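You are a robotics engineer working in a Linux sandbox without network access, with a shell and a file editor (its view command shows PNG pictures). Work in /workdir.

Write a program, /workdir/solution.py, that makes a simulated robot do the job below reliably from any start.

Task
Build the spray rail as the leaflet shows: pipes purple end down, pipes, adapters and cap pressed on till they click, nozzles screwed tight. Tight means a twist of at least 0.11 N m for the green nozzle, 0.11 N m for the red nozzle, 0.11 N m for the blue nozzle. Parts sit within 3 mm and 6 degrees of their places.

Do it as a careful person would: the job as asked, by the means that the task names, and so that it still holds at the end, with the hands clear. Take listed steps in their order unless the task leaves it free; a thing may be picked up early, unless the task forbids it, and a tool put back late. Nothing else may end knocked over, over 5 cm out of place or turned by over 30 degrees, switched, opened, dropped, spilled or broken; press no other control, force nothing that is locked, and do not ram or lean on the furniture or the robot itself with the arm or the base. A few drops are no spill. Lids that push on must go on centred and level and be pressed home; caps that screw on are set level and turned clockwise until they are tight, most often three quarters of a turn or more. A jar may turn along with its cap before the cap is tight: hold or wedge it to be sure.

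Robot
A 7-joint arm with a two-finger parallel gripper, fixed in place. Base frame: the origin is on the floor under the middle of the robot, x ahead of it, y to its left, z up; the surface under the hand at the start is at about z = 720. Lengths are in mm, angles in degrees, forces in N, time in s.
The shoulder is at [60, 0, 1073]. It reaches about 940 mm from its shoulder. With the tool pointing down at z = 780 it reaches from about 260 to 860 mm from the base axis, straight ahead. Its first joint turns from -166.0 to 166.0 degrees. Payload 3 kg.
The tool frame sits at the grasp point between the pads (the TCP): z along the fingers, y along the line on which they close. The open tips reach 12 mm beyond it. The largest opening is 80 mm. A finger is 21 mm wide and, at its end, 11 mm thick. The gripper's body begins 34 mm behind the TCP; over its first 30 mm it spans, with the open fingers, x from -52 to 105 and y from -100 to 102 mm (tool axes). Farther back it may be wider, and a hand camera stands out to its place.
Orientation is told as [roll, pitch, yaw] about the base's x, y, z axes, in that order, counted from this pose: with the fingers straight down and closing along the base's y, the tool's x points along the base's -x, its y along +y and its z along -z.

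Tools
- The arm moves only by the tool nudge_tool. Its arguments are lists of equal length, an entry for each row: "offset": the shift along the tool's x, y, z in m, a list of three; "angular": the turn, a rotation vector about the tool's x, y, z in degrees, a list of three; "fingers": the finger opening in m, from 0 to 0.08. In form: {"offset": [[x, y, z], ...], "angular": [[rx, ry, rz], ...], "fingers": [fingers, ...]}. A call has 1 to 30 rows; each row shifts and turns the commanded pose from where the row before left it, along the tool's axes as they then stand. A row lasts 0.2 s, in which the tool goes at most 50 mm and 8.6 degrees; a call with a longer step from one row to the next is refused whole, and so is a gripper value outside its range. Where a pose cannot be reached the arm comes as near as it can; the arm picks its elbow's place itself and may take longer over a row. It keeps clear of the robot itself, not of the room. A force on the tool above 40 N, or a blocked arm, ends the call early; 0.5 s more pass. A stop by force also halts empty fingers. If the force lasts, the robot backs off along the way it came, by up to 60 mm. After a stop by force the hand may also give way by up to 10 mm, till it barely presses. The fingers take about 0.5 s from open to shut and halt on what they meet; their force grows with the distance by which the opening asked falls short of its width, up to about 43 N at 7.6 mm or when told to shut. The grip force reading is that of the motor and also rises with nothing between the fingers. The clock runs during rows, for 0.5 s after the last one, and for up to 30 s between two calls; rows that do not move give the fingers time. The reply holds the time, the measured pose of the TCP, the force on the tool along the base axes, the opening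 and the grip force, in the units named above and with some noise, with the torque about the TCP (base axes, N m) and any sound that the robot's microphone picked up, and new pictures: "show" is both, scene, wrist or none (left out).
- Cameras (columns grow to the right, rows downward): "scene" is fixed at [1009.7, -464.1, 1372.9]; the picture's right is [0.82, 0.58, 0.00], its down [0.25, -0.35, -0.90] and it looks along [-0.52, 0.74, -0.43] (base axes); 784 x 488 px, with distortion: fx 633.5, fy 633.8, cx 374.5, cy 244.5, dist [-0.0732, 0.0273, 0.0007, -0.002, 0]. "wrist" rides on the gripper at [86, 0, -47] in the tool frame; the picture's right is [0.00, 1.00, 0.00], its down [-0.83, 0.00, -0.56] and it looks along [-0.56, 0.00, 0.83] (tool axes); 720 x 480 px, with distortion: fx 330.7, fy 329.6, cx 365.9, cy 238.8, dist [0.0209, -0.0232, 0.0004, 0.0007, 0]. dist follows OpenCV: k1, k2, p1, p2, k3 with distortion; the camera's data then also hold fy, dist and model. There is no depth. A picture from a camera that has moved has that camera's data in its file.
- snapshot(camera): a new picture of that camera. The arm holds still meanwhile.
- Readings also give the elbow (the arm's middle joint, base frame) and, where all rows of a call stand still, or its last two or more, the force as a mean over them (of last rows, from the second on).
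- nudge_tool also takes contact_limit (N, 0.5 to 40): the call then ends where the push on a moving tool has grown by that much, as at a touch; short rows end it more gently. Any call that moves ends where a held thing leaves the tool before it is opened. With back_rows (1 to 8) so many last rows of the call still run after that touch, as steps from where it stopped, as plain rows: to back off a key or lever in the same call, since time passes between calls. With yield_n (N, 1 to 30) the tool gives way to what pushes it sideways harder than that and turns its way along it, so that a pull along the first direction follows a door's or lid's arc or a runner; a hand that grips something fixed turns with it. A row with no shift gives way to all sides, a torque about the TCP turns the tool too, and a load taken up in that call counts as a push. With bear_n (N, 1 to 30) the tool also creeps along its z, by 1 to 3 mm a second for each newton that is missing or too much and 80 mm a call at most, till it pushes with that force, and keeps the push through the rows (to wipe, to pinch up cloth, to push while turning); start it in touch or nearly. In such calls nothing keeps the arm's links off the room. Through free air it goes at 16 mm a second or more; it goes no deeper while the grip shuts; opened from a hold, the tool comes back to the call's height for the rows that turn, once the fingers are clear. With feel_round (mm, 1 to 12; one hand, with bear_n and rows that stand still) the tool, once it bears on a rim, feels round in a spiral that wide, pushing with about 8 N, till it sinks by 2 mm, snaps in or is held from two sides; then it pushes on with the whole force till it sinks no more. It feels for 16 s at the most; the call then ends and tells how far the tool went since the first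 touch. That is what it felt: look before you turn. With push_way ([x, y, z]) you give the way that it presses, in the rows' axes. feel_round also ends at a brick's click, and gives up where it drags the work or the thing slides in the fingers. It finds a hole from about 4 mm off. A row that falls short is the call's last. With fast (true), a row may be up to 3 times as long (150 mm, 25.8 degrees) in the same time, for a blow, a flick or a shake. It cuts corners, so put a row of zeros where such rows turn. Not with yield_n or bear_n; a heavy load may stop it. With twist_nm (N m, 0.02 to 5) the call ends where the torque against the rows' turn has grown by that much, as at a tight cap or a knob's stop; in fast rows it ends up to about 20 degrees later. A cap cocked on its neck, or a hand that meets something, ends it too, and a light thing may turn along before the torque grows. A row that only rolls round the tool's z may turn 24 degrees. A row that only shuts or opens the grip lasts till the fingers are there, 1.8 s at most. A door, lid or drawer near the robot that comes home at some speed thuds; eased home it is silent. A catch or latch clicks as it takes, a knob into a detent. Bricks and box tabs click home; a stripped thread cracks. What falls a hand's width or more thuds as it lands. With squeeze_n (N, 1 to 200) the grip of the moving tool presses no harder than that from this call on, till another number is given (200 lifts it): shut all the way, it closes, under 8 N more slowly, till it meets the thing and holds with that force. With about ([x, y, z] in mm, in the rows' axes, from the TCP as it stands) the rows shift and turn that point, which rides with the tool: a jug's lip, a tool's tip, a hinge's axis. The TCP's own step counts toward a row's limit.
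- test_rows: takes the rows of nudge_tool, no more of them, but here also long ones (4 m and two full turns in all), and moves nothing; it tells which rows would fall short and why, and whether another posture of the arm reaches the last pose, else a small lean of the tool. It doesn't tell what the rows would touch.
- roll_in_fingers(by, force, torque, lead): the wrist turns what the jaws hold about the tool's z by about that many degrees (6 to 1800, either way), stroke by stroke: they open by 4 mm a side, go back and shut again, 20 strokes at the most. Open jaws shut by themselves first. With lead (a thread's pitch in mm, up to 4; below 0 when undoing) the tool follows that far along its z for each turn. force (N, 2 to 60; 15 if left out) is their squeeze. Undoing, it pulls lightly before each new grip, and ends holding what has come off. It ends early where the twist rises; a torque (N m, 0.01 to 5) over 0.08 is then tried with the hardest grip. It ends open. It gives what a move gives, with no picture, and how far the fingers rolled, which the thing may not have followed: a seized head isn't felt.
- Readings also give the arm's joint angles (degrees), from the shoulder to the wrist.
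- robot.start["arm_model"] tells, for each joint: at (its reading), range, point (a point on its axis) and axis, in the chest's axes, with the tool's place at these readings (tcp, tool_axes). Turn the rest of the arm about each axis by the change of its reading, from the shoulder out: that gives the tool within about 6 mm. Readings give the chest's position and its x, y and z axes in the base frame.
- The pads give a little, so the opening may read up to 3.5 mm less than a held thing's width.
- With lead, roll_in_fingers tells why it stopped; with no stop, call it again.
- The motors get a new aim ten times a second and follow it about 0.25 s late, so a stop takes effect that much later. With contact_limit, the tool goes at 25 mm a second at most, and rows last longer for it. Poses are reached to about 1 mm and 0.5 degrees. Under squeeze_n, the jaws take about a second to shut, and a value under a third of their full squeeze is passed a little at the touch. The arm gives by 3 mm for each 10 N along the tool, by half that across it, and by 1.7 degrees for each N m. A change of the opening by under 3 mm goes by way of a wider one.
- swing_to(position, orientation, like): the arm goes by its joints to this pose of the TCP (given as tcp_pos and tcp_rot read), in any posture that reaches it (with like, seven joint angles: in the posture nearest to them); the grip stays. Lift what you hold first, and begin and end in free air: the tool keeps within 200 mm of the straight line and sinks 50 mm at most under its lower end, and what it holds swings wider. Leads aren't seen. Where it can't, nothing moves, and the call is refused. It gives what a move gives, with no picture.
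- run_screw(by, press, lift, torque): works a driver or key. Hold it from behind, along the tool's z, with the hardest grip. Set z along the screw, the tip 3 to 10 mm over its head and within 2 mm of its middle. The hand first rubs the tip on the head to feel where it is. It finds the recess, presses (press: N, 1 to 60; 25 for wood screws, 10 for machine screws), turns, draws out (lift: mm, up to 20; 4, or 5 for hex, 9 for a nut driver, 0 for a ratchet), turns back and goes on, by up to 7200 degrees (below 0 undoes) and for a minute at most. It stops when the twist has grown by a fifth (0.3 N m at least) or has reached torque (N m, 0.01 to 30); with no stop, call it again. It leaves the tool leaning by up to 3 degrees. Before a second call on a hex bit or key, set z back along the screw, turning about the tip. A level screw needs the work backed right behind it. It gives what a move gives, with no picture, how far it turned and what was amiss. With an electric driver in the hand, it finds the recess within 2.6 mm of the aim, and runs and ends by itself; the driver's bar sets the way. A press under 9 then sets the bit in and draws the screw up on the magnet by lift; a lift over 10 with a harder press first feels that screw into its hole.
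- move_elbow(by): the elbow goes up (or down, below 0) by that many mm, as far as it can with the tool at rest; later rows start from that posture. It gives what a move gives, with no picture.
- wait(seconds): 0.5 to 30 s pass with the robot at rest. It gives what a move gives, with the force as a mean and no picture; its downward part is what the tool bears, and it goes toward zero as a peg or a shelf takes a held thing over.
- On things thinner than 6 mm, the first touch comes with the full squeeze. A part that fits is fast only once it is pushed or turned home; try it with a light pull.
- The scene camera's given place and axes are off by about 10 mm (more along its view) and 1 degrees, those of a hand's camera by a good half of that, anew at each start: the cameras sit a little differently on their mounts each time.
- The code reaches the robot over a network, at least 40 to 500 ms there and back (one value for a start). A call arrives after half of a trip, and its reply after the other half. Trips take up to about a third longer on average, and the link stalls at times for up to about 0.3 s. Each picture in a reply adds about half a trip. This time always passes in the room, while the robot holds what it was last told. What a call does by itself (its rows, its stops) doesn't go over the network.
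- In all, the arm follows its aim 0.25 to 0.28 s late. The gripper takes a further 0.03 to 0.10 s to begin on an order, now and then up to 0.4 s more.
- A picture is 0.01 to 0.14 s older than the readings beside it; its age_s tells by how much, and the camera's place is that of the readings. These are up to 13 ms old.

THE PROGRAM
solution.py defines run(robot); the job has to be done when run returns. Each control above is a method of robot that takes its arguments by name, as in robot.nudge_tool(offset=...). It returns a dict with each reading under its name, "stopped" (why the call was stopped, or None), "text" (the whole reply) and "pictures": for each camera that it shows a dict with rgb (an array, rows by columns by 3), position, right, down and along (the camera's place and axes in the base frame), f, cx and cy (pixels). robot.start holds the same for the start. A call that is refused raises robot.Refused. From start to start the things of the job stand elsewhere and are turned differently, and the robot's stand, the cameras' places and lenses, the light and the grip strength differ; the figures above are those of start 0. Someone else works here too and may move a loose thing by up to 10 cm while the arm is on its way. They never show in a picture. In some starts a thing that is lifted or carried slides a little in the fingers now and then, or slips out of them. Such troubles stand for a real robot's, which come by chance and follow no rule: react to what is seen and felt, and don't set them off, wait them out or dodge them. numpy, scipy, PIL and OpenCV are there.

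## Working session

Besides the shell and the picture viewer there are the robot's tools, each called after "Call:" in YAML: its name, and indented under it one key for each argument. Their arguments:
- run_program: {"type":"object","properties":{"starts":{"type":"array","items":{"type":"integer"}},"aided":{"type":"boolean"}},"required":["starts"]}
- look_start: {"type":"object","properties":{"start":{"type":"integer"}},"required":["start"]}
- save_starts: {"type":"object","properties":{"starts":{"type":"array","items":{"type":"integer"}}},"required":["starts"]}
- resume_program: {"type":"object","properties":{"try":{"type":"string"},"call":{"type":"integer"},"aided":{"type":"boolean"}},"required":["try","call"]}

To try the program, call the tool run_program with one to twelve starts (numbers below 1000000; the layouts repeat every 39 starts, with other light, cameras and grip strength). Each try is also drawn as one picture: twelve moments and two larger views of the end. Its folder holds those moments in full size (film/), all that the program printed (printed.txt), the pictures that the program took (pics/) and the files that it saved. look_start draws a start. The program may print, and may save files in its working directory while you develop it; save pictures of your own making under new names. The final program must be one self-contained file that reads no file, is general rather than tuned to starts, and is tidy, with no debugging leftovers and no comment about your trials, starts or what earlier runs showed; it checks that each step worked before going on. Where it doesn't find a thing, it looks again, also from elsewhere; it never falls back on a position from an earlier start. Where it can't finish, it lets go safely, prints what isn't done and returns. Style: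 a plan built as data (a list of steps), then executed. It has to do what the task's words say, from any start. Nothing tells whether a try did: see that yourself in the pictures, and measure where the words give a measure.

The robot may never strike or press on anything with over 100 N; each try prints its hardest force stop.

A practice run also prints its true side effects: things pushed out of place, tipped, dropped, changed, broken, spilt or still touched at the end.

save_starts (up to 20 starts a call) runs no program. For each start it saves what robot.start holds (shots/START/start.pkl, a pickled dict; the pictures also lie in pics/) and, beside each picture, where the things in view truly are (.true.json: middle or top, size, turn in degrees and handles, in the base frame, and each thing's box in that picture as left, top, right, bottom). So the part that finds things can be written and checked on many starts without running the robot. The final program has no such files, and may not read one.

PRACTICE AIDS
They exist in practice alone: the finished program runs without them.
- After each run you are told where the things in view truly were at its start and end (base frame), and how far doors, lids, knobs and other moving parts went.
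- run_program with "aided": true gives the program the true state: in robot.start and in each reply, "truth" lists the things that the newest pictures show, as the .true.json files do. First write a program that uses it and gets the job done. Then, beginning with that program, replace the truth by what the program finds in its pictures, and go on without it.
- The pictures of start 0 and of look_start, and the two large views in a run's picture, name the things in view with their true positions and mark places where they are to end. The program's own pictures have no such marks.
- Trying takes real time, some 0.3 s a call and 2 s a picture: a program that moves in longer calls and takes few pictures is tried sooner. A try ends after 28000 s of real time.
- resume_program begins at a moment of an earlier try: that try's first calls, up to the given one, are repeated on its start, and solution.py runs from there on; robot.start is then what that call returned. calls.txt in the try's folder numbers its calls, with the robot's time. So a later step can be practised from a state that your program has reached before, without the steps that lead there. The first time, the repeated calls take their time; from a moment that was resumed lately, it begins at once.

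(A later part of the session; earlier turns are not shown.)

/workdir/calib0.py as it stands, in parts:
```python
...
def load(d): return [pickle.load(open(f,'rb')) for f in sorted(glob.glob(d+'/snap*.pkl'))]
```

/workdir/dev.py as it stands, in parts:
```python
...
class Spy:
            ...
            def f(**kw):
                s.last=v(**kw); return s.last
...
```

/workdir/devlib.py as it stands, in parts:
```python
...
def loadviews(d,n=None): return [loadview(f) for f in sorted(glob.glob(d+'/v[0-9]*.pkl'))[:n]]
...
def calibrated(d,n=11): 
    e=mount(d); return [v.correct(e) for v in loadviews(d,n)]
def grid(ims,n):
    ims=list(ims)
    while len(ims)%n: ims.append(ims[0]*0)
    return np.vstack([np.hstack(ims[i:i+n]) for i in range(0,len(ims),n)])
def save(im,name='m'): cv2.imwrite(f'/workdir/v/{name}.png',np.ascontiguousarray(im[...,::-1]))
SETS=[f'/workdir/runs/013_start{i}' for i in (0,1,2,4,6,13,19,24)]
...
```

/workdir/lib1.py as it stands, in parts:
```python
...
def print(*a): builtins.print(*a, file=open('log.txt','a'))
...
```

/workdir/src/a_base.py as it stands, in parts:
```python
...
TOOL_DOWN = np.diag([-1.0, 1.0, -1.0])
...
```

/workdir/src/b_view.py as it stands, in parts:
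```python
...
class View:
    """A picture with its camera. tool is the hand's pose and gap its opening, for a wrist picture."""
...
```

```bash
cd /workdir; cat src/a_base.py src/b_view.py src/c_rail.py
```

```text
"""Builds the spray rail: pipes, adapters, screens, nozzles and cap, in the order of the leaflet.

Lengths are in mm, angles in degrees, forces in N. Every part is a solid of revolution; its pose is
the middle of its lower end (its foot) and the direction of its axis.
"""
from dataclasses import dataclass, field, replace

import cv2
import numpy as np
from scipy.optimize import least_squares
from scipy.spatial.transform import Rotation

UP = np.array([0.0, 0.0, 1.0])
TOOL_DOWN = np.diag([-1.0, 1.0, -1.0])
SHOULDER = np.array([60.0, 0.0, 1073.0])
TABLE_Z = 720.0


class Trouble(Exception):
    """A step did not work out; the text says what was seen or felt."""


# ---------------------------------------------------------------- geometry

def unit(v):
    return v / np.maximum(np.linalg.norm(v, axis=-1, keepdims=True), 1e-9)


def turn(vector):
    return Rotation.from_rotvec(vector, degrees=True).as_matrix()


def turn_vector(matrix):
    return Rotation.from_matrix(matrix).as_rotvec(degrees=True)


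def level(angle):
    """The horizontal unit vector at this angle from the base's x."""
    return np.array([np.cos(np.radians(angle)), np.sin(np.radians(angle)), 0.0])


def bearing(v):
    return np.degrees(np.arctan2(v[1], v[0]))


def angle_between(a, b):
    return np.degrees(np.arctan2(np.linalg.norm(np.cross(a, b)), a @ b))


def shortest_turn(a, b):
    """The rotation vector that takes direction a to direction b."""
    return unit(np.cross(a, b)) * angle_between(a, b)


def at_height(point, z):
    return np.array([point[0], point[1], z], float)


def attitude(heading, pitch=0.0):
    """Tool axes: the hand's camera looks towards the heading; a positive pitch lifts the camera."""
    return turn(heading * UP) @ turn([0.0, pitch, 0.0]) @ TOOL_DOWN


def heading_and_lean(position, axes):
    """Splits tool axes into a heading, unwrapped to suit the last joint, and a lean from the vertical."""
    lean = shortest_turn(-UP, axes[:, 2])
    heading = turn_vector(turn(-lean) @ axes @ TOOL_DOWN)[2]
    outward = bearing(position - SHOULDER)
    return outward + (heading - outward + 135) % 360 - 135, lean


def reach_margin(position, axes):
    """How far (mm, or degrees for the last joint) a pose is inside what the arm can do."""
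    flange = position - 207 * axes[:, 2] - SHOULDER
    along = flange @ axes[:, 2]
    across = np.linalg.norm(flange - along * axes[:, 2])
    stretch = np.hypot(along, across - 88)
    heading = heading_and_lean(position, axes)[0] - bearing(position - SHOULDER)
    inner = min(np.linalg.norm(flange[:2]), np.linalg.norm((position - SHOULDER)[:2])) - 240
    return min(705 - stretch, inner, heading + 105, 195 - heading)


# ---------------------------------------------------------------- pictures

CAMERA_MOUNT = np.array([85.8, 0.0, -47.5])
CAMERA_SLANT = 34.2


class View:
    """A picture with its camera. tool is the hand's pose and gap its opening, for a wrist picture."""

    def __init__(self, picture, tool=None, gap=80.0):
        self.rgb = picture["rgb"]
        self.position = np.array(picture["position"], float)
        left, _, right = np.linalg.svd(np.array([picture["right"], picture["down"], picture["along"]]).T)
        self.axes = left @ right
        self.lens = np.array([[picture["f"], 0, picture["cx"]],
                              [0, picture.get("fy", picture["f"]), picture["cy"]], [0, 0, 1.0]])
        self.distortion = np.array(picture.get("dist", np.zeros(5)), float)
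        self.tool, self.gap = tool, gap
        self.logs = np.log(cv2.GaussianBlur(self.rgb.astype(np.float32), (0, 0), 0.7) + 10)
        self.usable = np.ones(self.rgb.shape[:2], np.uint8)
        if tool is not None:
            self.mask_fingers(14)

    def correct(self, mount_error):
        """Moves the camera by the error of its mount: a shift and a turn in its own axes."""
        self.position = self.position + self.axes @ mount_error[:3]
        self.axes = self.axes @ turn(mount_error[3:])
        self.mask_fingers(4)
        return self

    def mask_fingers(self, margin):
        self.usable[:] = 1
        position, axes = self.tool
        for side in (-1, 1):
            for block in FINGER_BLOCKS:
                corners = block_corners(block) + [0, self.gap / 2, 0]
                outline = self.project(position + (corners * [1, side, 1]) @ axes.T, limit=False)
                cv2.fillConvexPoly(self.usable, cv2.convexHull(outline.round().astype(np.int32)), 0)
        self.usable = cv2.erode(self.usable, np.ones((2 * margin + 1,) * 2, np.uint8))

    def project(self, points, limit=True):
        """Pixels of base-frame points; with limit, those far outside the lens's field get a far-off pixel."""
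        local = (np.asarray(points, float) - self.position) @ self.axes
        depth = np.maximum(local[..., 2], 1e-3)
        x, y = local[..., 0] / depth, local[..., 1] / depth
        r2 = np.minimum(x * x + y * y, 2.2)
        k1, k2, p1, p2, k3 = self.distortion
        gain = 1 + r2 * (k1 + r2 * (k2 + r2 * k3))
        u = x * gain + 2 * p1 * x * y + p2 * (r2 + 2 * x * x)
        v = y * gain + p1 * (r2 + 2 * y * y) + 2 * p2 * x * y
        pixels = np.stack([u, v], -1) * np.diag(self.lens)[:2] + self.lens[:2, 2]
        if limit:
            pixels[r2 >= 2.2] = -1000
        return pixels

    def rays(self, pixels):
        """Sight lines in the camera's axes, at depth 1."""
        flat = cv2.undistortPoints(np.asarray(pixels, float).reshape(-1, 1, 2), self.lens, self.distortion)
        return np.c_[flat.reshape(-1, 2), np.ones(len(flat))]

    def on_level(self, pixels, z):
        rays = self.rays(pixels) @ self.axes.T
        return self.position + rays * (z - self.position[2]) / np.minimum(rays[:, 2:], -1e-3)

    def sample(self, image, pixels):
        grid = pixels.astype(np.float32).reshape(-1, pixels.shape[-2], 2)
        values = cv2.remap(image, grid, None, cv2.INTER_LINEAR, borderMode=cv2.BORDER_REPLICATE)
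        return values.reshape(pixels.shape[:-1] + image.shape[2:])

    def shows(self, pixels):
        rows, columns = self.usable.shape
        x, y = pixels[..., 0].round().astype(int), pixels[..., 1].round().astype(int)
        inside = (x > 1) & (x < columns - 2) & (y > 1) & (y < rows - 2)
        return inside & (self.usable[y.clip(0, rows - 1), x.clip(0, columns - 1)] > 0)


def camera_pose(position, heading, tilt):
    """The tool pose that puts the hand's camera at a position, looking tilt degrees up from straight down."""
    axes = attitude(heading, CAMERA_SLANT - tilt)
    return position - axes @ CAMERA_MOUNT, axes


# A block is (x from, x to, y from, y to, z from, z to) in tool axes; a finger's y counts from its pad.
FINGER_BLOCKS = [(-10.5, 10.5, 0, 12, -9, 12), (-10.5, 10.5, 8, 19, -17, -7), (-10.5, 10.5, 12, 27, -36, -16)]


def block_corners(block):
    return np.array([[x, y, z] for x in block[0:2] for y in block[2:4] for z in block[4:6]], float)


# ---------------------------------------------------------------- finding the rail

SOCKET_OFFSETS = (-135.0, -45.0, 45.0, 135.0)
SOCKET_RIM_Z, SOCKET_FLOOR_Z, RAIL_BOARD_Z = 797.0, 778.0, 738.0


@dataclass
class Frame:
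    """A place and a direction on the table. For the rail, u runs from the inlet and v away from its label."""
    middle: np.ndarray
    angle: float

    def point(self, u, v, z=TABLE_Z):
        u, v, z = (np.asarray(c, float)[..., None] for c in (u, v, z))
        return at_height(self.middle, 0) + u * level(self.angle) + v * level(self.angle + 90) + z * UP

    def local(self, points):
        offset = np.asarray(points) - self.middle
        return offset @ level(self.angle), offset @ level(self.angle + 90)

    def grid(self, u_range, v_range, step, z):
        return self.point(*np.meshgrid(np.arange(*u_range, step), np.arange(*v_range, step)), z)


def woodiness(logs):
    """1 for the colour of wood or brass, 0 for grey."""
    red, green, blue = np.moveaxis(logs, -1, 0)
    return np.clip((red - blue - 0.2) / 0.2, 0, 1) * np.clip((green - blue - 0.05) / 0.1, 0, 1)


def rail_evidence(view, plane, extent, step):
    """Maps of how much each place looks like a socket's mouth and like the rail's board."""
    pixels = view.project(plane.grid(extent, extent, step, SOCKET_RIM_Z))
    light = view.sample(view.logs, pixels).mean(-1)
    radius = np.hypot(*np.mgrid[-7:8, -7:8]) * step
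    rim, hole = np.exp(-((radius - 15.2) / 2) ** 2), 1.0 * (radius < 10)
    mouth = cv2.filter2D(light, -1, rim / rim.sum() - hole / hole.sum()).clip(-0.2, 0.6) / 0.6
    mouth[~view.shows(pixels)] = 0
    pixels = view.project(plane.grid(extent, extent, step, RAIL_BOARD_Z))
    logs = view.sample(view.logs, pixels)
    wood = woodiness(logs - np.median(view.logs, (0, 1)) + np.median(view.logs)) * view.shows(pixels)
    return cv2.dilate(mouth, np.ones((2, 2))), cv2.blur(wood.astype(np.float32), (3, 3))


def find_rail(view):
    """The best place for four mouths in a row over a wooden board, and a score from 0 to 1."""
    step, extent = 3.0, (-1000, 1000)
    plane = Frame(np.zeros(3), 0.0)
    mouth, wood = rail_evidence(view, plane, extent, step)
    rows, columns = np.nonzero(mouth > 0.3)
    first = plane.point(extent[0] + step * columns, extent[0] + step * rows)

    def values(image, points):
        cells = ((points[..., :2] - extent[0]) / step).round().astype(int).clip(0, len(image) - 1)
        return image[cells[..., 1], cells[..., 0]]

    best = (0.0, None)
    for angle in np.arange(-180, 180, 1.0):
        row = Frame(np.zeros(3), angle)
        middles = first - row.point(SOCKET_OFFSETS[1], 0, 0)
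        distance = middles @ level(angle + 90)
        middles = middles[(distance > 300) & (np.linalg.norm(middles[:, :2], axis=1) < 950), None]
        if len(middles):
            mouths = values(mouth, middles + row.point(SOCKET_OFFSETS, 0, 0))
            strips = [values(wood, middles + row.point(np.arange(-180, 181, 30), v, 0)).mean(1) for v in (-34, 34)]
            scores = 0.3 * mouths.mean(1) + 0.3 * mouths.min(1) + 0.4 * np.maximum(*strips)
            if scores.max() > best[0]:
                best = (scores.max(), Frame(middles[scores.argmax(), 0], angle))
    return best
```

```bash
cd /workdir; cat src/d_calib.py src/g_arm.py dev.py devlib.py truthlib.py; cat solution.py | tail -60
```

```text
# ---------------------------------------------------------------- the hand camera's mount

def features(view):
    """Sight lines, descriptions and sizes of the corners and spots in a picture."""
    grey = cv2.cvtColor(view.rgb, cv2.COLOR_RGB2GRAY)
    finder = cv2.SIFT_create(1500, contrastThreshold=0.015, enable_precise_upscale=True)
    spots, looks = finder.detectAndCompute(grey, view.usable)
    if len(spots) < 2:
        raise Trouble("the hand's camera shows nothing")
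    return (view.rays([spot.pt for spot in spots]), np.sqrt(looks / looks.sum(1, keepdims=True)),
            np.array([spot.size for spot in spots]))


class Matches:
    """Spots that show in two pictures each."""

    def __init__(self, views):
        found = [features(view) for view in views]
        pairs = []
        for i, j in zip(*np.triu_indices(len(views), 1)):
            if np.linalg.norm(views[i].position - views[j].position) > 40:
                likeness = found[i][1] @ found[j][1].T
                other, (second, best) = likeness.argmax(1), np.sort(likeness, 1)[:, -2:].T
                mutual = likeness.argmax(0)[other] == np.arange(len(other))
                for k in np.nonzero(mutual & (1 - best < 0.7 * (1 - second)))[0]:
                    pairs.append([i, j, *found[i][0][k], *found[j][0][other[k]], found[i][2][k]])
        if len(pairs) < 100:
            raise Trouble("the pictures have too little in common to calibrate the camera")
        pairs = np.array(pairs)
        self.index = pairs[:, :2].astype(int).T
        self.rays = np.stack([pairs[:, 2:5], pairs[:, 5:8]])
        self.weight = views[0].lens[0, 0] / np.hypot(1, pairs[:, 8] / 6)
        self.axes = np.array([view.axes for view in views])
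        self.positions = np.array([view.position for view in views])

    def sight_lines(self, mount_error):
        axes = (self.axes @ turn(mount_error[3:]))[self.index]
        origins = (self.positions + self.axes @ mount_error[:3])[self.index]
        return origins, np.einsum("snij,snj->sni", axes, self.rays), axes

    def misses(self, mount_error):
        """By how many pixels each pair of sight lines fails to meet."""
        origins, rays, axes = self.sight_lines(mount_error)
        normals = np.cross(origins[1] - origins[0], rays[::-1])
        slopes = np.einsum("snij,sni->snj", axes, normals)[..., :2]
        return self.weight * (rays[0] * normals[0]).sum(1) / np.sqrt((slopes ** 2).sum((0, 2)) + 1e-9)

    def mount_error(self):
        error = np.zeros(6)
        for tolerance in (4, 1.5, 0.5, 0.3):
            error = least_squares(self.misses, error, loss="cauchy", f_scale=tolerance).x
        return error

    def points(self, mount_error):
        """Where the sight lines meet, for the pairs that agree."""
        origins, rays, _ = self.sight_lines(mount_error)
        rays = unit(rays)
        normal = np.cross(rays[0], rays[1])
        spread = (normal ** 2).sum(1)
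        depth = (np.cross(origins[1] - origins[0], rays[1]) * normal).sum(1) / np.maximum(spread, 1e-9)
        good = (np.abs(self.misses(mount_error)) < 0.7) & (spread > 0.03) & (depth > 100)
        return (origins[0] + depth[:, None] * rays[0])[good]


# ---------------------------------------------------------------- the arm

TRAVEL_Z = 990.0


class Arm:
    """Moves the tool to poses in the base frame and keeps the newest readings."""

    def __init__(self, robot):
        self.robot = robot
        self.opening = 80.0
        self.mount_error = None
        self.sounds = []
        self.read(robot.start)

    def read(self, reply):
        self.position = np.array(reply["tcp_pos"], float)
        self.axes = Rotation.from_euler("xyz", reply["tcp_rot"], degrees=True).as_matrix() @ TOOL_DOWN
        self.force = np.array(reply["wrist_force"], float)
        self.twist = reply["moment"][2]
        self.gap = reply["finger_gap"]
        self.text = reply["text"]
        self.sounds += [line for line in self.text.splitlines() if line.startswith("heard")]
        return reply

    def heard(self, word):
        return any(word in sound for sound in self.sounds)

    def run_rows(self, rows, **options):
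        """Rows are (shift, turn) in tool axes. Tells whether they ran to their end."""
        for first in range(0, len(rows), 30):
            shifts, turns = np.array(rows[first:first + 30], float).transpose(1, 0, 2)
            reply = self.read(self.robot.nudge_tool(offset=(shifts / 1000).tolist(), angular=turns.tolist(),
                                                    fingers=[self.opening / 1000] * len(shifts), **options))
            if reply["stopped"] or "out of reach" in self.text:
                return False
        return True

    def hold_still(self, rows, **options):
        return self.run_rows([np.zeros((2, 3))] * rows, **options)

    def set_fingers(self, opening, **options):
        self.opening = float(np.clip(opening, 0, 80))
        return self.hold_still(2, **options)

    def path_to(self, position, axes, step):
        """Rows to a pose: round the shoulder rather than past it, easing in and out of long moves."""
        def polar(point, tool_axes):
            heading, lean = heading_and_lean(point, tool_axes)
            return np.r_[bearing(point - SHOULDER), np.linalg.norm((point - SHOULDER)[:2]), point[2], heading, lean]

        start, end = polar(self.position, self.axes), polar(position, axes)
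        change = end - start
        length = np.linalg.norm([np.radians(change[0]) * max(start[1], end[1]), change[1], change[2]])
        count = int(np.ceil(max(length / step, np.hypot(change[3], 1.5 * np.linalg.norm(change[4:])) / 7.5, 1)))
        speeds = np.ones(count) if count < 3 or step < 10 else np.r_[0.5, np.ones(count - 1), 0.5]
        rows, here, here_axes = [], self.position, self.axes
        for share in np.cumsum(speeds) / speeds.sum():
            around, out, z, heading, *lean = start + share * change
            there, there_axes = at_height(SHOULDER + out * level(around), z), turn(lean) @ attitude(heading)
            rows.append((here_axes.T @ (there - here), turn_vector(here_axes.T @ there_axes)))
            here, here_axes = there, there_axes
        return rows

    def move(self, position, axes=None, step=40.0, rest=0, **options):
        axes = self.axes if axes is None else axes
        return self.run_rows(self.path_to(position, axes, step) + [np.zeros((2, 3))] * rest, **options)

    def travel(self, position, axes, height=TRAVEL_Z, rest=0):
        """Up, across at a height that clears the work, and down to a pose."""
        legs = [(at_height(self.position, height), self.axes)] if self.position[2] < height - 5 else []
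        if position[2] < height - 5:
            legs.append((at_height(position, height), axes))
        for leg in legs:
            if not self.move(*leg):
                raise Trouble("the arm was stopped on its way")
        if not self.move(position, axes, rest=rest):
            raise Trouble("the arm was stopped on its way")

    def look(self):
        self.read(self.robot.wait(seconds=0.5))
        view = View(self.robot.snapshot(camera="wrist")["pictures"]["wrist"], (self.position, self.axes), self.gap)
        return view if self.mount_error is None else view.correct(self.mount_error)

    def look_from(self, camera, heading, tilt):
        """A wrist picture from as near to the given viewpoint as the arm reaches."""
        outward = bearing(camera - SHOULDER)
        heading = outward + np.clip((heading - outward + 135) % 360 - 135, -90, 180)
        ring = at_height(SHOULDER + 500 * level(outward), camera[2])
        for share in np.linspace(0, 1, 21):
            position, axes = camera_pose(camera + share * (ring - camera), heading, tilt)
            if reach_margin(position, axes) > 0:
                break
        self.travel(position, axes)
        return self.look()



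import builtins, pickle
def log(*a): builtins.print(*a, file=open('log.txt','a'))
_read = Arm.read
NCALL=[0]
def _rd(self, r):
    _read(self, r)
    extra = [l[:110] for l in r['text'].split('\n') if not l.startswith(('t:','tcp_','wrist_f','moment','finger_','joint','elbow','chest','mean'))]
    import sys
    f=sys._getframe(1); names=[]
    while f and len(names)<4:
        if f.f_code.co_name not in ('run_rows','_rd'): names.append(f.f_code.co_name)
        f=f.f_back
    log('t%.1f' % r['t'], '<'.join(names[:3]), r['tcp_pos'], r['tcp_rot'], 'F', r['wrist_force'], 'Mz', r['moment'][2], 'gap', r['finger_gap'], 'j7', r['joint angles'][6], extra if extra else '')
    return r
Arm.read = _rd
class Spy:
    def __init__(s, robot): s.r=robot; s.n=0; s.last=robot.start; s.truth=robot.start.get('truth')
    def __getattr__(s, k):
        v=getattr(s.r,k)
        if k in ('nudge_tool','wait'):
            def f(**kw):
                s.last=v(**kw); return s.last
            return f
        return v
    def snapshot(s, camera):
        r=s.r.snapshot(camera=camera); s.n+=1; s.truth=r.get('truth')
        p=dict(r['pictures'][camera]); p['rgb']=cv2.imencode('.png',p['rgb'])[1]
        pickle.dump(dict(pic=p,truth=r.get('truth'),**{k:s.last[k] for k in ('tcp_pos','tcp_rot','finger_gap','t')}),open(f'v{s.n:03d}.pkl','wb')); log('   snap',s.n)
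        return r
import glob,pickle,time,sys,os
for _f in sorted(glob.glob('/workdir/src/*.py')): exec(compile(open(_f).read(),_f,'exec'))
from truthlib import truth as truth0, start as start0
def loadview(f):
    d=pickle.load(open(f,'rb')); p=d['pic']; p['rgb']=cv2.imdecode(p['rgb'],1)
    v=View(p,(np.array(d['tcp_pos'],float),Rotation.from_euler('xyz',d['tcp_rot'],degrees=True).as_matrix()@TOOL_DOWN),d['finger_gap']); v.truth=d['truth']; return v
def loadviews(d,n=None): return [loadview(f) for f in sorted(glob.glob(d+'/v[0-9]*.pkl'))[:n]]
def mount(d,n=11):
    f=d+'/mount.npy'
    if not os.path.exists(f): np.save(f,Matches(loadviews(d,n)).mount_error())
    return np.load(f)
def calibrated(d,n=11): 
    e=mount(d); return [v.correct(e) for v in loadviews(d,n)]
def grid(ims,n):
    ims=list(ims)
    while len(ims)%n: ims.append(ims[0]*0)
    return np.vstack([np.hstack(ims[i:i+n]) for i in range(0,len(ims),n)])
def save(im,name='m'): cv2.imwrite(f'/workdir/v/{name}.png',np.ascontiguousarray(im[...,::-1]))
SETS=[f'/workdir/runs/013_start{i}' for i in (0,1,2,4,6,13,19,24)]
np.set_printoptions(suppress=True,linewidth=200,precision=2)
import json,pickle,numpy as np
def truth(i):
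    T={}
    for c in ['scene','wrist']:
        for t in json.load(open(f'/workdir/shots/{i}/pics/000_{c}.true.json'))['things']:
            T[(t['name'],tuple(t['centre']))]=t
    return list(T.values())
def start(i): return pickle.load(open(f'/workdir/shots/{i}/start.pkl','rb'))
        if not self.move(position, axes, rest=rest):
            raise Trouble("the arm was stopped on its way")

    def look(self):
        self.read(self.robot.wait(seconds=0.5))
        view = View(self.robot.snapshot(camera="wrist")["pictures"]["wrist"], (self.position, self.axes), self.gap)
        return view if self.mount_error is None else view.correct(self.mount_error)

    def look_from(self, camera, heading, tilt):
        """A wrist picture from as near to the given viewpoint as the arm reaches."""
        outward = bearing(camera - SHOULDER)
        heading = outward + np.clip((heading - outward + 135) % 360 - 135, -90, 180)
        ring = at_height(SHOULDER + 500 * level(outward), camera[2])
        for share in np.linspace(0, 1, 21):
            position, axes = camera_pose(camera + share * (ring - camera), heading, tilt)
            if reach_margin(position, axes) > 0:
                break
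        self.travel(position, axes)
        return self.look()



import builtins, pickle
def log(*a): builtins.print(*a, file=open('log.txt','a'))
_read = Arm.read
NCALL=[0]
def _rd(self, r):
    _read(self, r)
    extra = [l[:110] for l in r['text'].split('\n') if not l.startswith(('t:','tcp_','wrist_f','moment','finger_','joint','elbow','chest','mean'))]
    import sys
    f=sys._getframe(1); names=[]
    while f and len(names)<4:
        if f.f_code.co_name not in ('run_rows','_rd'): names.append(f.f_code.co_name)
        f=f.f_back
    log('t%.1f' % r['t'], '<'.join(names[:3]), r['tcp_pos'], r['tcp_rot'], 'F', r['wrist_force'], 'Mz', r['moment'][2], 'gap', r['finger_gap'], 'j7', r['joint angles'][6], extra if extra else '')
    return r
Arm.read = _rd
class Spy:
    def __init__(s, robot): s.r=robot; s.n=0; s.last=robot.start; s.truth=robot.start.get('truth')
    def __getattr__(s, k):
        v=getattr(s.r,k)
        if k in ('nudge_tool','wait'):
            def f(**kw):
                s.last=v(**kw); return s.last
            return f
        return v
    def snapshot(s, camera):
        r=s.r.snapshot(camera=camera); s.n+=1; s.truth=r.get('truth')
        p=dict(r['pictures'][camera]); p['rgb']=cv2.imencode('.png',p['rgb'])[1]
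        pickle.dump(dict(pic=p,truth=r.get('truth'),**{k:s.last[k] for k in ('tcp_pos','tcp_rot','finger_gap','t')}),open(f'v{s.n:03d}.pkl','wb')); log('   snap',s.n)
        return r
SURVEY = [(-230, -290, 330, 0, 20), (-270, -30, 350, -70, 15), (-20, -120, 340, -50, 0), (0, -340, 300, 0, 45), (230, -290, 330, 10, 20),
          (280, -50, 350, 80, 15), (150, 80, 350, 160, 15), (-150, 80, 350, 160, 15), (-60, -120, 350, 90, 30), (0, -130, 240, 0, 30)]
def run(robot):
    robot=Spy(robot); arm=Arm(robot)
    s,rail=find_rail(View(robot.start['pictures']['scene']))
    v=arm.look_from(rail.point(0,-150,TABLE_Z+350),rail.angle+90,15)
    s,rail=find_rail(v); log(s,rail)
    for u,w,h,hd,tl in SURVEY:
        arm.look_from(rail.point(u,w,TABLE_Z+h),rail.angle+90+hd,tl)
```

```bash
cd /workdir; rm -f v/m.png; cat > t.py <<'E'
from devlib import *
vs=calibrated(SETS[0])
save(grid([v.rgb for v in vs[:6]],2))
for t in truth0(0): print({k:t[k] for k in t if k not in('box',)})
print(start0(0)['pictures']['wrist'].keys())
E
python t.py
```

```text
{'name': 'yellow screen', 'centre': [656.0, 458.0, 733.0], 'size': [16.0, 16.0, 26.0], 'yaw': -30.0, 'tilt': 0, 'foot_top_z': [720.0, 746.0]}
{'name': 'yellow screen', 'centre': [364.0, 451.0, 733.0], 'size': [16.0, 16.0, 26.0], 'yaw': 51.0, 'tilt': 0, 'foot_top_z': [720.0, 746.0]}
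{'name': 'yellow screen', 'centre': [741.0, 476.0, 733.0], 'size': [16.0, 16.0, 26.0], 'yaw': -130.0, 'tilt': 0, 'foot_top_z': [720.0, 746.0]}
{'name': 'long riser', 'centre': [339.0, 847.0, 792.0], 'size': [27.0, 27.0, 125.0], 'yaw': -50.0, 'tilt': 0, 'foot_top_z': [730.0, 855.0]}
{'name': 'short riser', 'centre': [97.0, 757.0, 757.0], 'size': [27.0, 27.0, 75.0], 'yaw': 99.0, 'tilt': 0, 'foot_top_z': [720.0, 795.0]}
{'name': 'medium riser', 'centre': [426.0, 673.0, 770.0], 'size': [27.0, 27.0, 100.0], 'yaw': -76.0, 'tilt': 0, 'foot_top_z': [720.0, 820.0]}
{'name': 'stub pipe', 'centre': [328.0, 366.0, 746.0], 'size': [27.0, 27.0, 52.0], 'yaw': -171.0, 'tilt': 0, 'foot_top_z': [720.0, 772.0]}
{'name': 'black adapter', 'centre': [515.0, 609.0, 741.0], 'size': [33.0, 33.0, 42.0], 'yaw': -25.0, 'tilt': 0, 'foot_top_z': [720.0, 762.0]}
{'name': 'purple adapter', 'centre': [415.0, 420.0, 741.0], 'size': [33.0, 33.0, 42.0], 'yaw': 105.0, 'tilt': 0, 'foot_top_z': [720.0, 762.0]}
{'name': 'grey adapter', 'centre': [307.0, 537.0, 741.0], 'size': [33.0, 33.0, 42.0], 'yaw': 112.0, 'tilt': 0, 'foot_top_z': [720.0, 762.0]}
{'name': 'green nozzle', 'centre': [656.0, 259.0, 731.0], 'size': [25.0, 25.0, 23.0], 'yaw': 88.0, 'tilt': 0, 'foot_top_z': [720.0, 743.0]}
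{'name': 'red nozzle', 'centre': [444.0, 292.0, 731.0], 'size': [25.0, 25.0, 23.0], 'yaw': 46.0, 'tilt': 0, 'foot_top_z': [720.0, 743.0]}
{'name': 'blue nozzle', 'centre': [358.0, 566.0, 731.0], 'size': [25.0, 25.0, 23.0], 'yaw': 107.0, 'tilt': 0, 'foot_top_z': [720.0, 743.0]}
{'name': 'flush cap', 'centre': [479.0, 389.0, 733.0], 'size': [33.0, 33.0, 27.0], 'yaw': -48.0, 'tilt': 0, 'foot_top_z': [720.0, 747.0]}
{'name': 'screen board', 'centre': [594.0, 318.0, 729.0], 'size': [44.0, 170.0, 18.0], 'yaw': -45.0, 'tilt': 0, 'foot_top_z': [720.0, 738.0]}
dict_keys(['position', 'right', 'down', 'along', 'f', 'cx', 'cy', 'fy', 'dist', 'model', 'age_s', 'rgb'])
```

View /workdir/v/m.png

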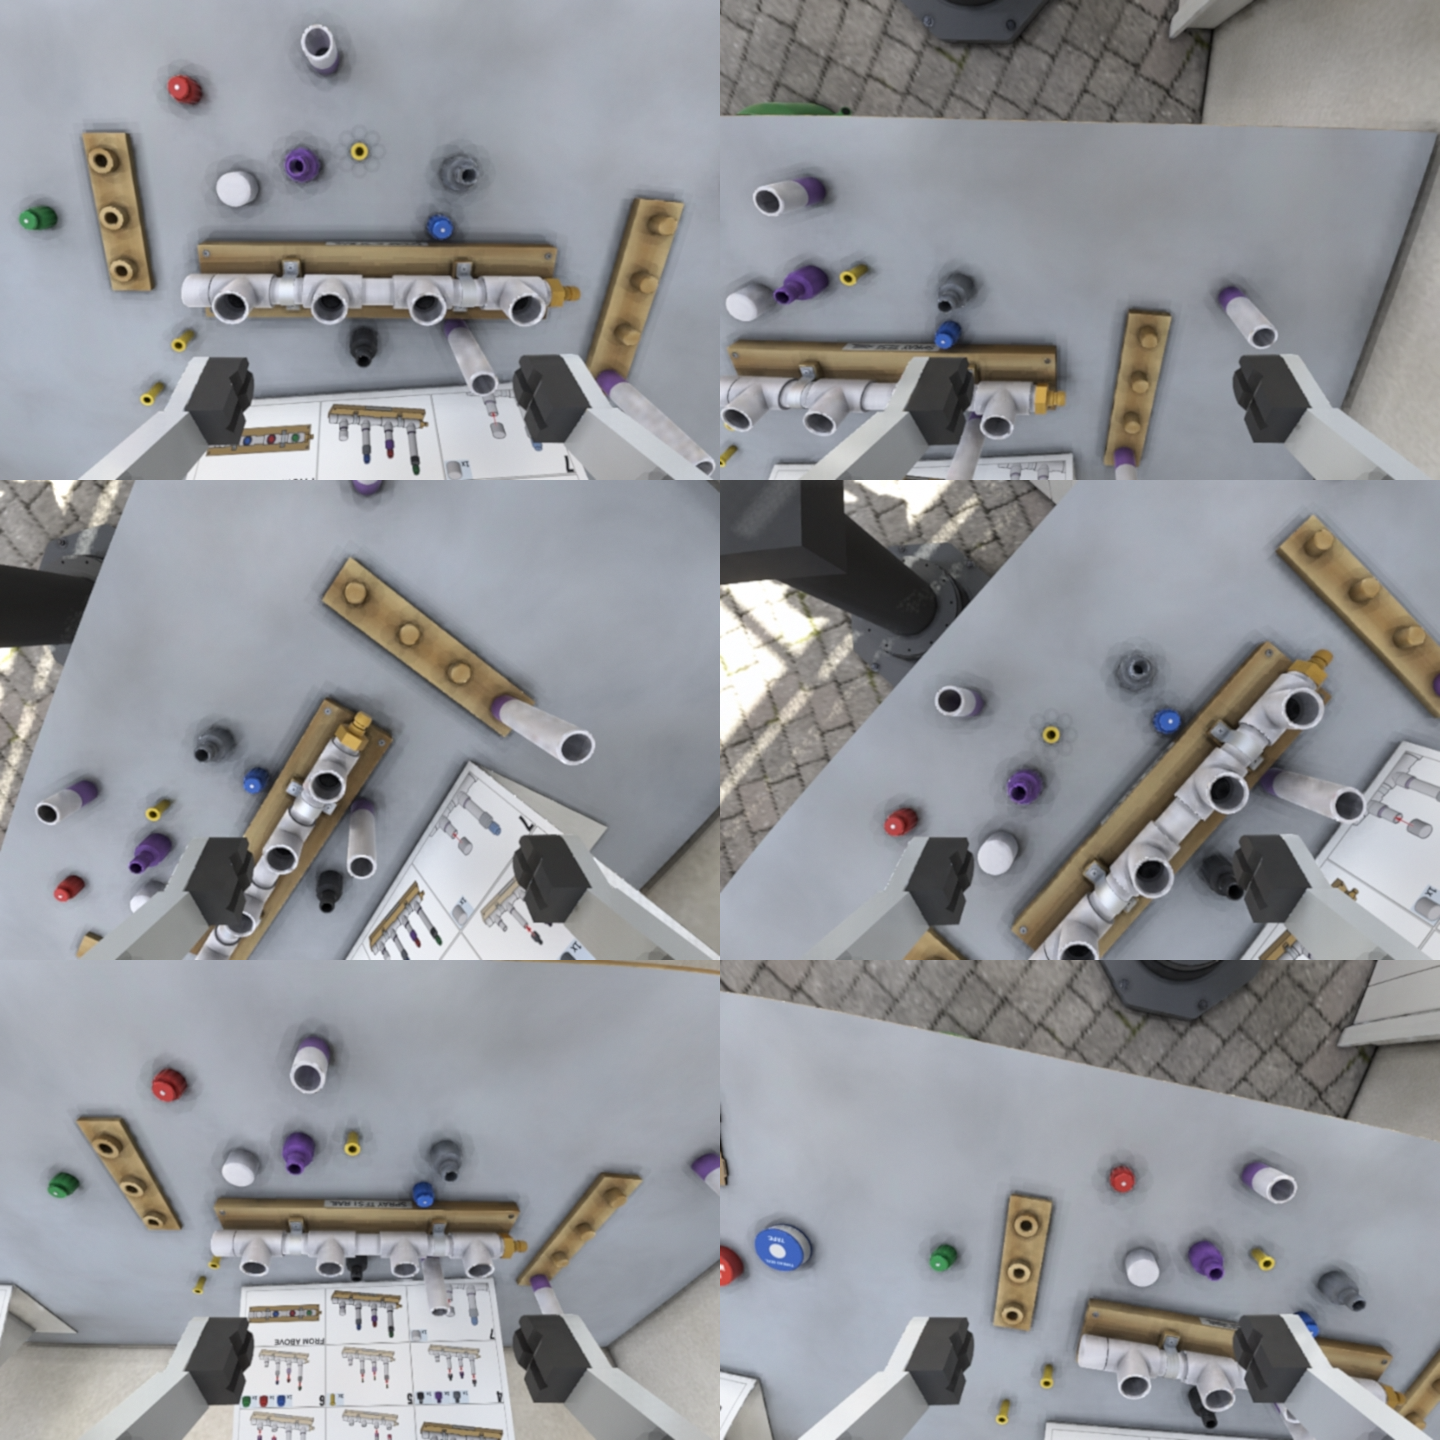

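```bash
cd /workdir; rm -f v/m.png; cat > t.py <<'E'
from devlib import *
ims=[]
for d in SETS[1:]:
    vs=loadviews(d)
    ims.append(vs[0].rgb)
ims.append(loadviews(SETS[2])[2].rgb)
save(grid(ims,2))
E
python t.py
```

```text
(no output)
```

View /workdir/v/m.png

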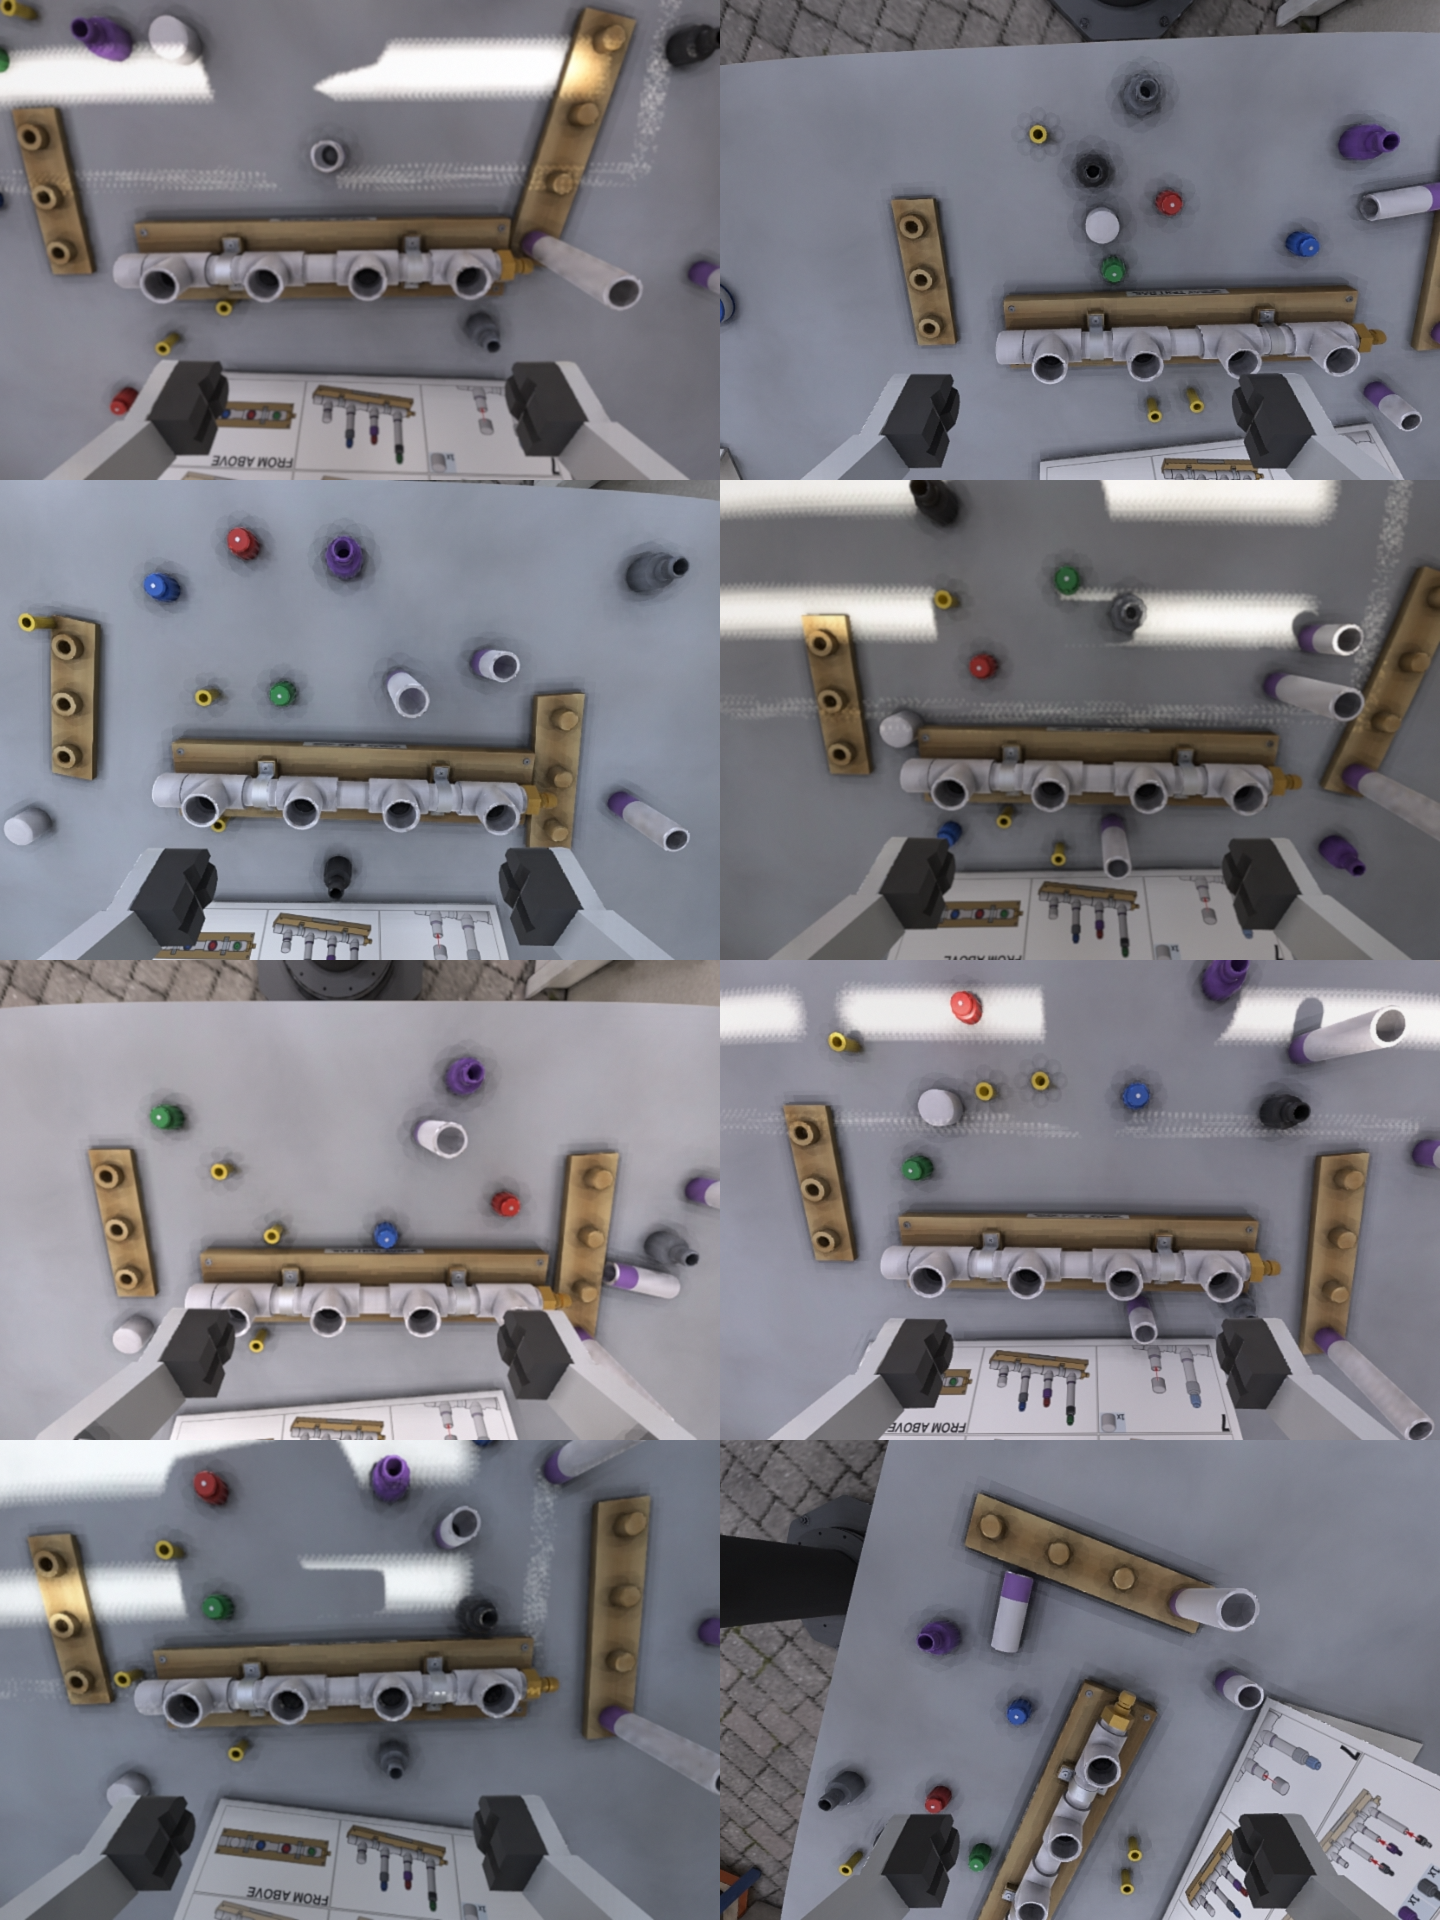

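```bash
cd /workdir; ls runs/006_start0 runs/007_start0 runs/008_start0; cat exp_head.py | head -80; python - <<'E'
import pickle
d=pickle.load(open('/workdir/runs/008_start0/'+sorted(f for f in __import__('os').listdir('/workdir/runs/008_start0') if f.endswith('pkl'))[0],'rb'))
print(type(d), d.keys() if hasattr(d,'keys') else len(d))
E
```

```text
runs/006_start0:
calls.txt
film
film.png
pics
printed.txt
snap01.pkl
snap02.pkl
snap03.pkl
snap04.pkl
snap05.pkl
snap06.pkl
snap07.pkl
snap08.pkl
snap09.pkl
snap10.pkl
solution.py

runs/007_start0:
calls.txt
film
film.png
hand_1.pkl
hand_11.pkl
hand_3.pkl
hand_6.pkl
pics
pre_0.pkl
pre_10.pkl
pre_2.pkl
pre_5.pkl
printed.txt
snap05.pkl
snap08.pkl
snap09.pkl
snap10.pkl
snap13.pkl
snap14.pkl
solution.py

runs/008_start0:
calls.txt
film
film.png
hand_1.pkl
hand_4.pkl
log.txt
pics
pre_0.pkl
pre_3.pkl
printed.txt
snap03.pkl
snap06.pkl
solution.py
S=np.array([[353.6,657.1],[417.2,593.5],[480.9,529.9],[544.5,466.2]])
def P(xy,z): return np.array([xy[0],xy[1],z],float)
def pick(a,xy,z,h,g,**kw):
    R=attitude(h)
    a.go(P(a.p,960)); a.go(P(xy,960),R,g=g); a.go(P(xy,z+25),R); a.fine(P(xy,z),R,step=10); a.wait(); a.snap(name=f'pre_{a.n}.pkl')
    a.grip(0,2,**kw); a.go(P(xy,960),R); a.wait(); a.snap(name=f'hand_{a.n}.pkl')
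def over(a,k,z,h=135,d=(0,0)):
    R=attitude(h); a.go(P(S[k],960),R); a.go(P(S[k]+d,z+15),R); a.fine(P(S[k]+d,z),R,step=8)
def tr(a,keys=('red','purple','short')):
    t=a.snap(); print('     ',[ (q['name'][:3],q['centre'],q['yaw'],q['tilt']) for q in t['truth'] if any(k in q['name'] for k in keys)])
def mz(a,n=6):
    m=[a.r.wait(seconds=.5)['moment'][2] for i in range(n)]; print('   Mz %.3f sd %.3f'%(np.mean(m),np.std(m)))
<class 'dict'> dict_keys(['stopped', 'text', 't', 'tcp_pos', 'tcp_rot', 'wrist_force', 'mean force', 'moment', 'finger_gap', 'finger_force', 'joint angles', 'elbow', 'chest position', 'chest axes', 'pictures', 'taken'])
```

```bash
cd /workdir; rm -f v/m.png; cat > t.py <<'E'
from devlib import *
def lv(f):
    d=pickle.load(open(f,'rb'))
    return View(d['pictures']['wrist'],(np.array(d['tcp_pos'],float),Rotation.from_euler('xyz',d['tcp_rot'],degrees=True).as_matrix()@TOOL_DOWN),d['finger_gap'])
ims=[]
for k in ['pre_0','hand_1','pre_2','hand_3','pre_5','hand_6','pre_10','hand_11']:
    v=lv(f'runs/007_start0/{k}.pkl')
    ims.append(cv2.resize(v.rgb[150:480,200:530],None,fx=1.3,fy=1.3,interpolation=cv2.INTER_CUBIC))
save(grid(ims,4))
E
python t.py
```

```text
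(no output)
```

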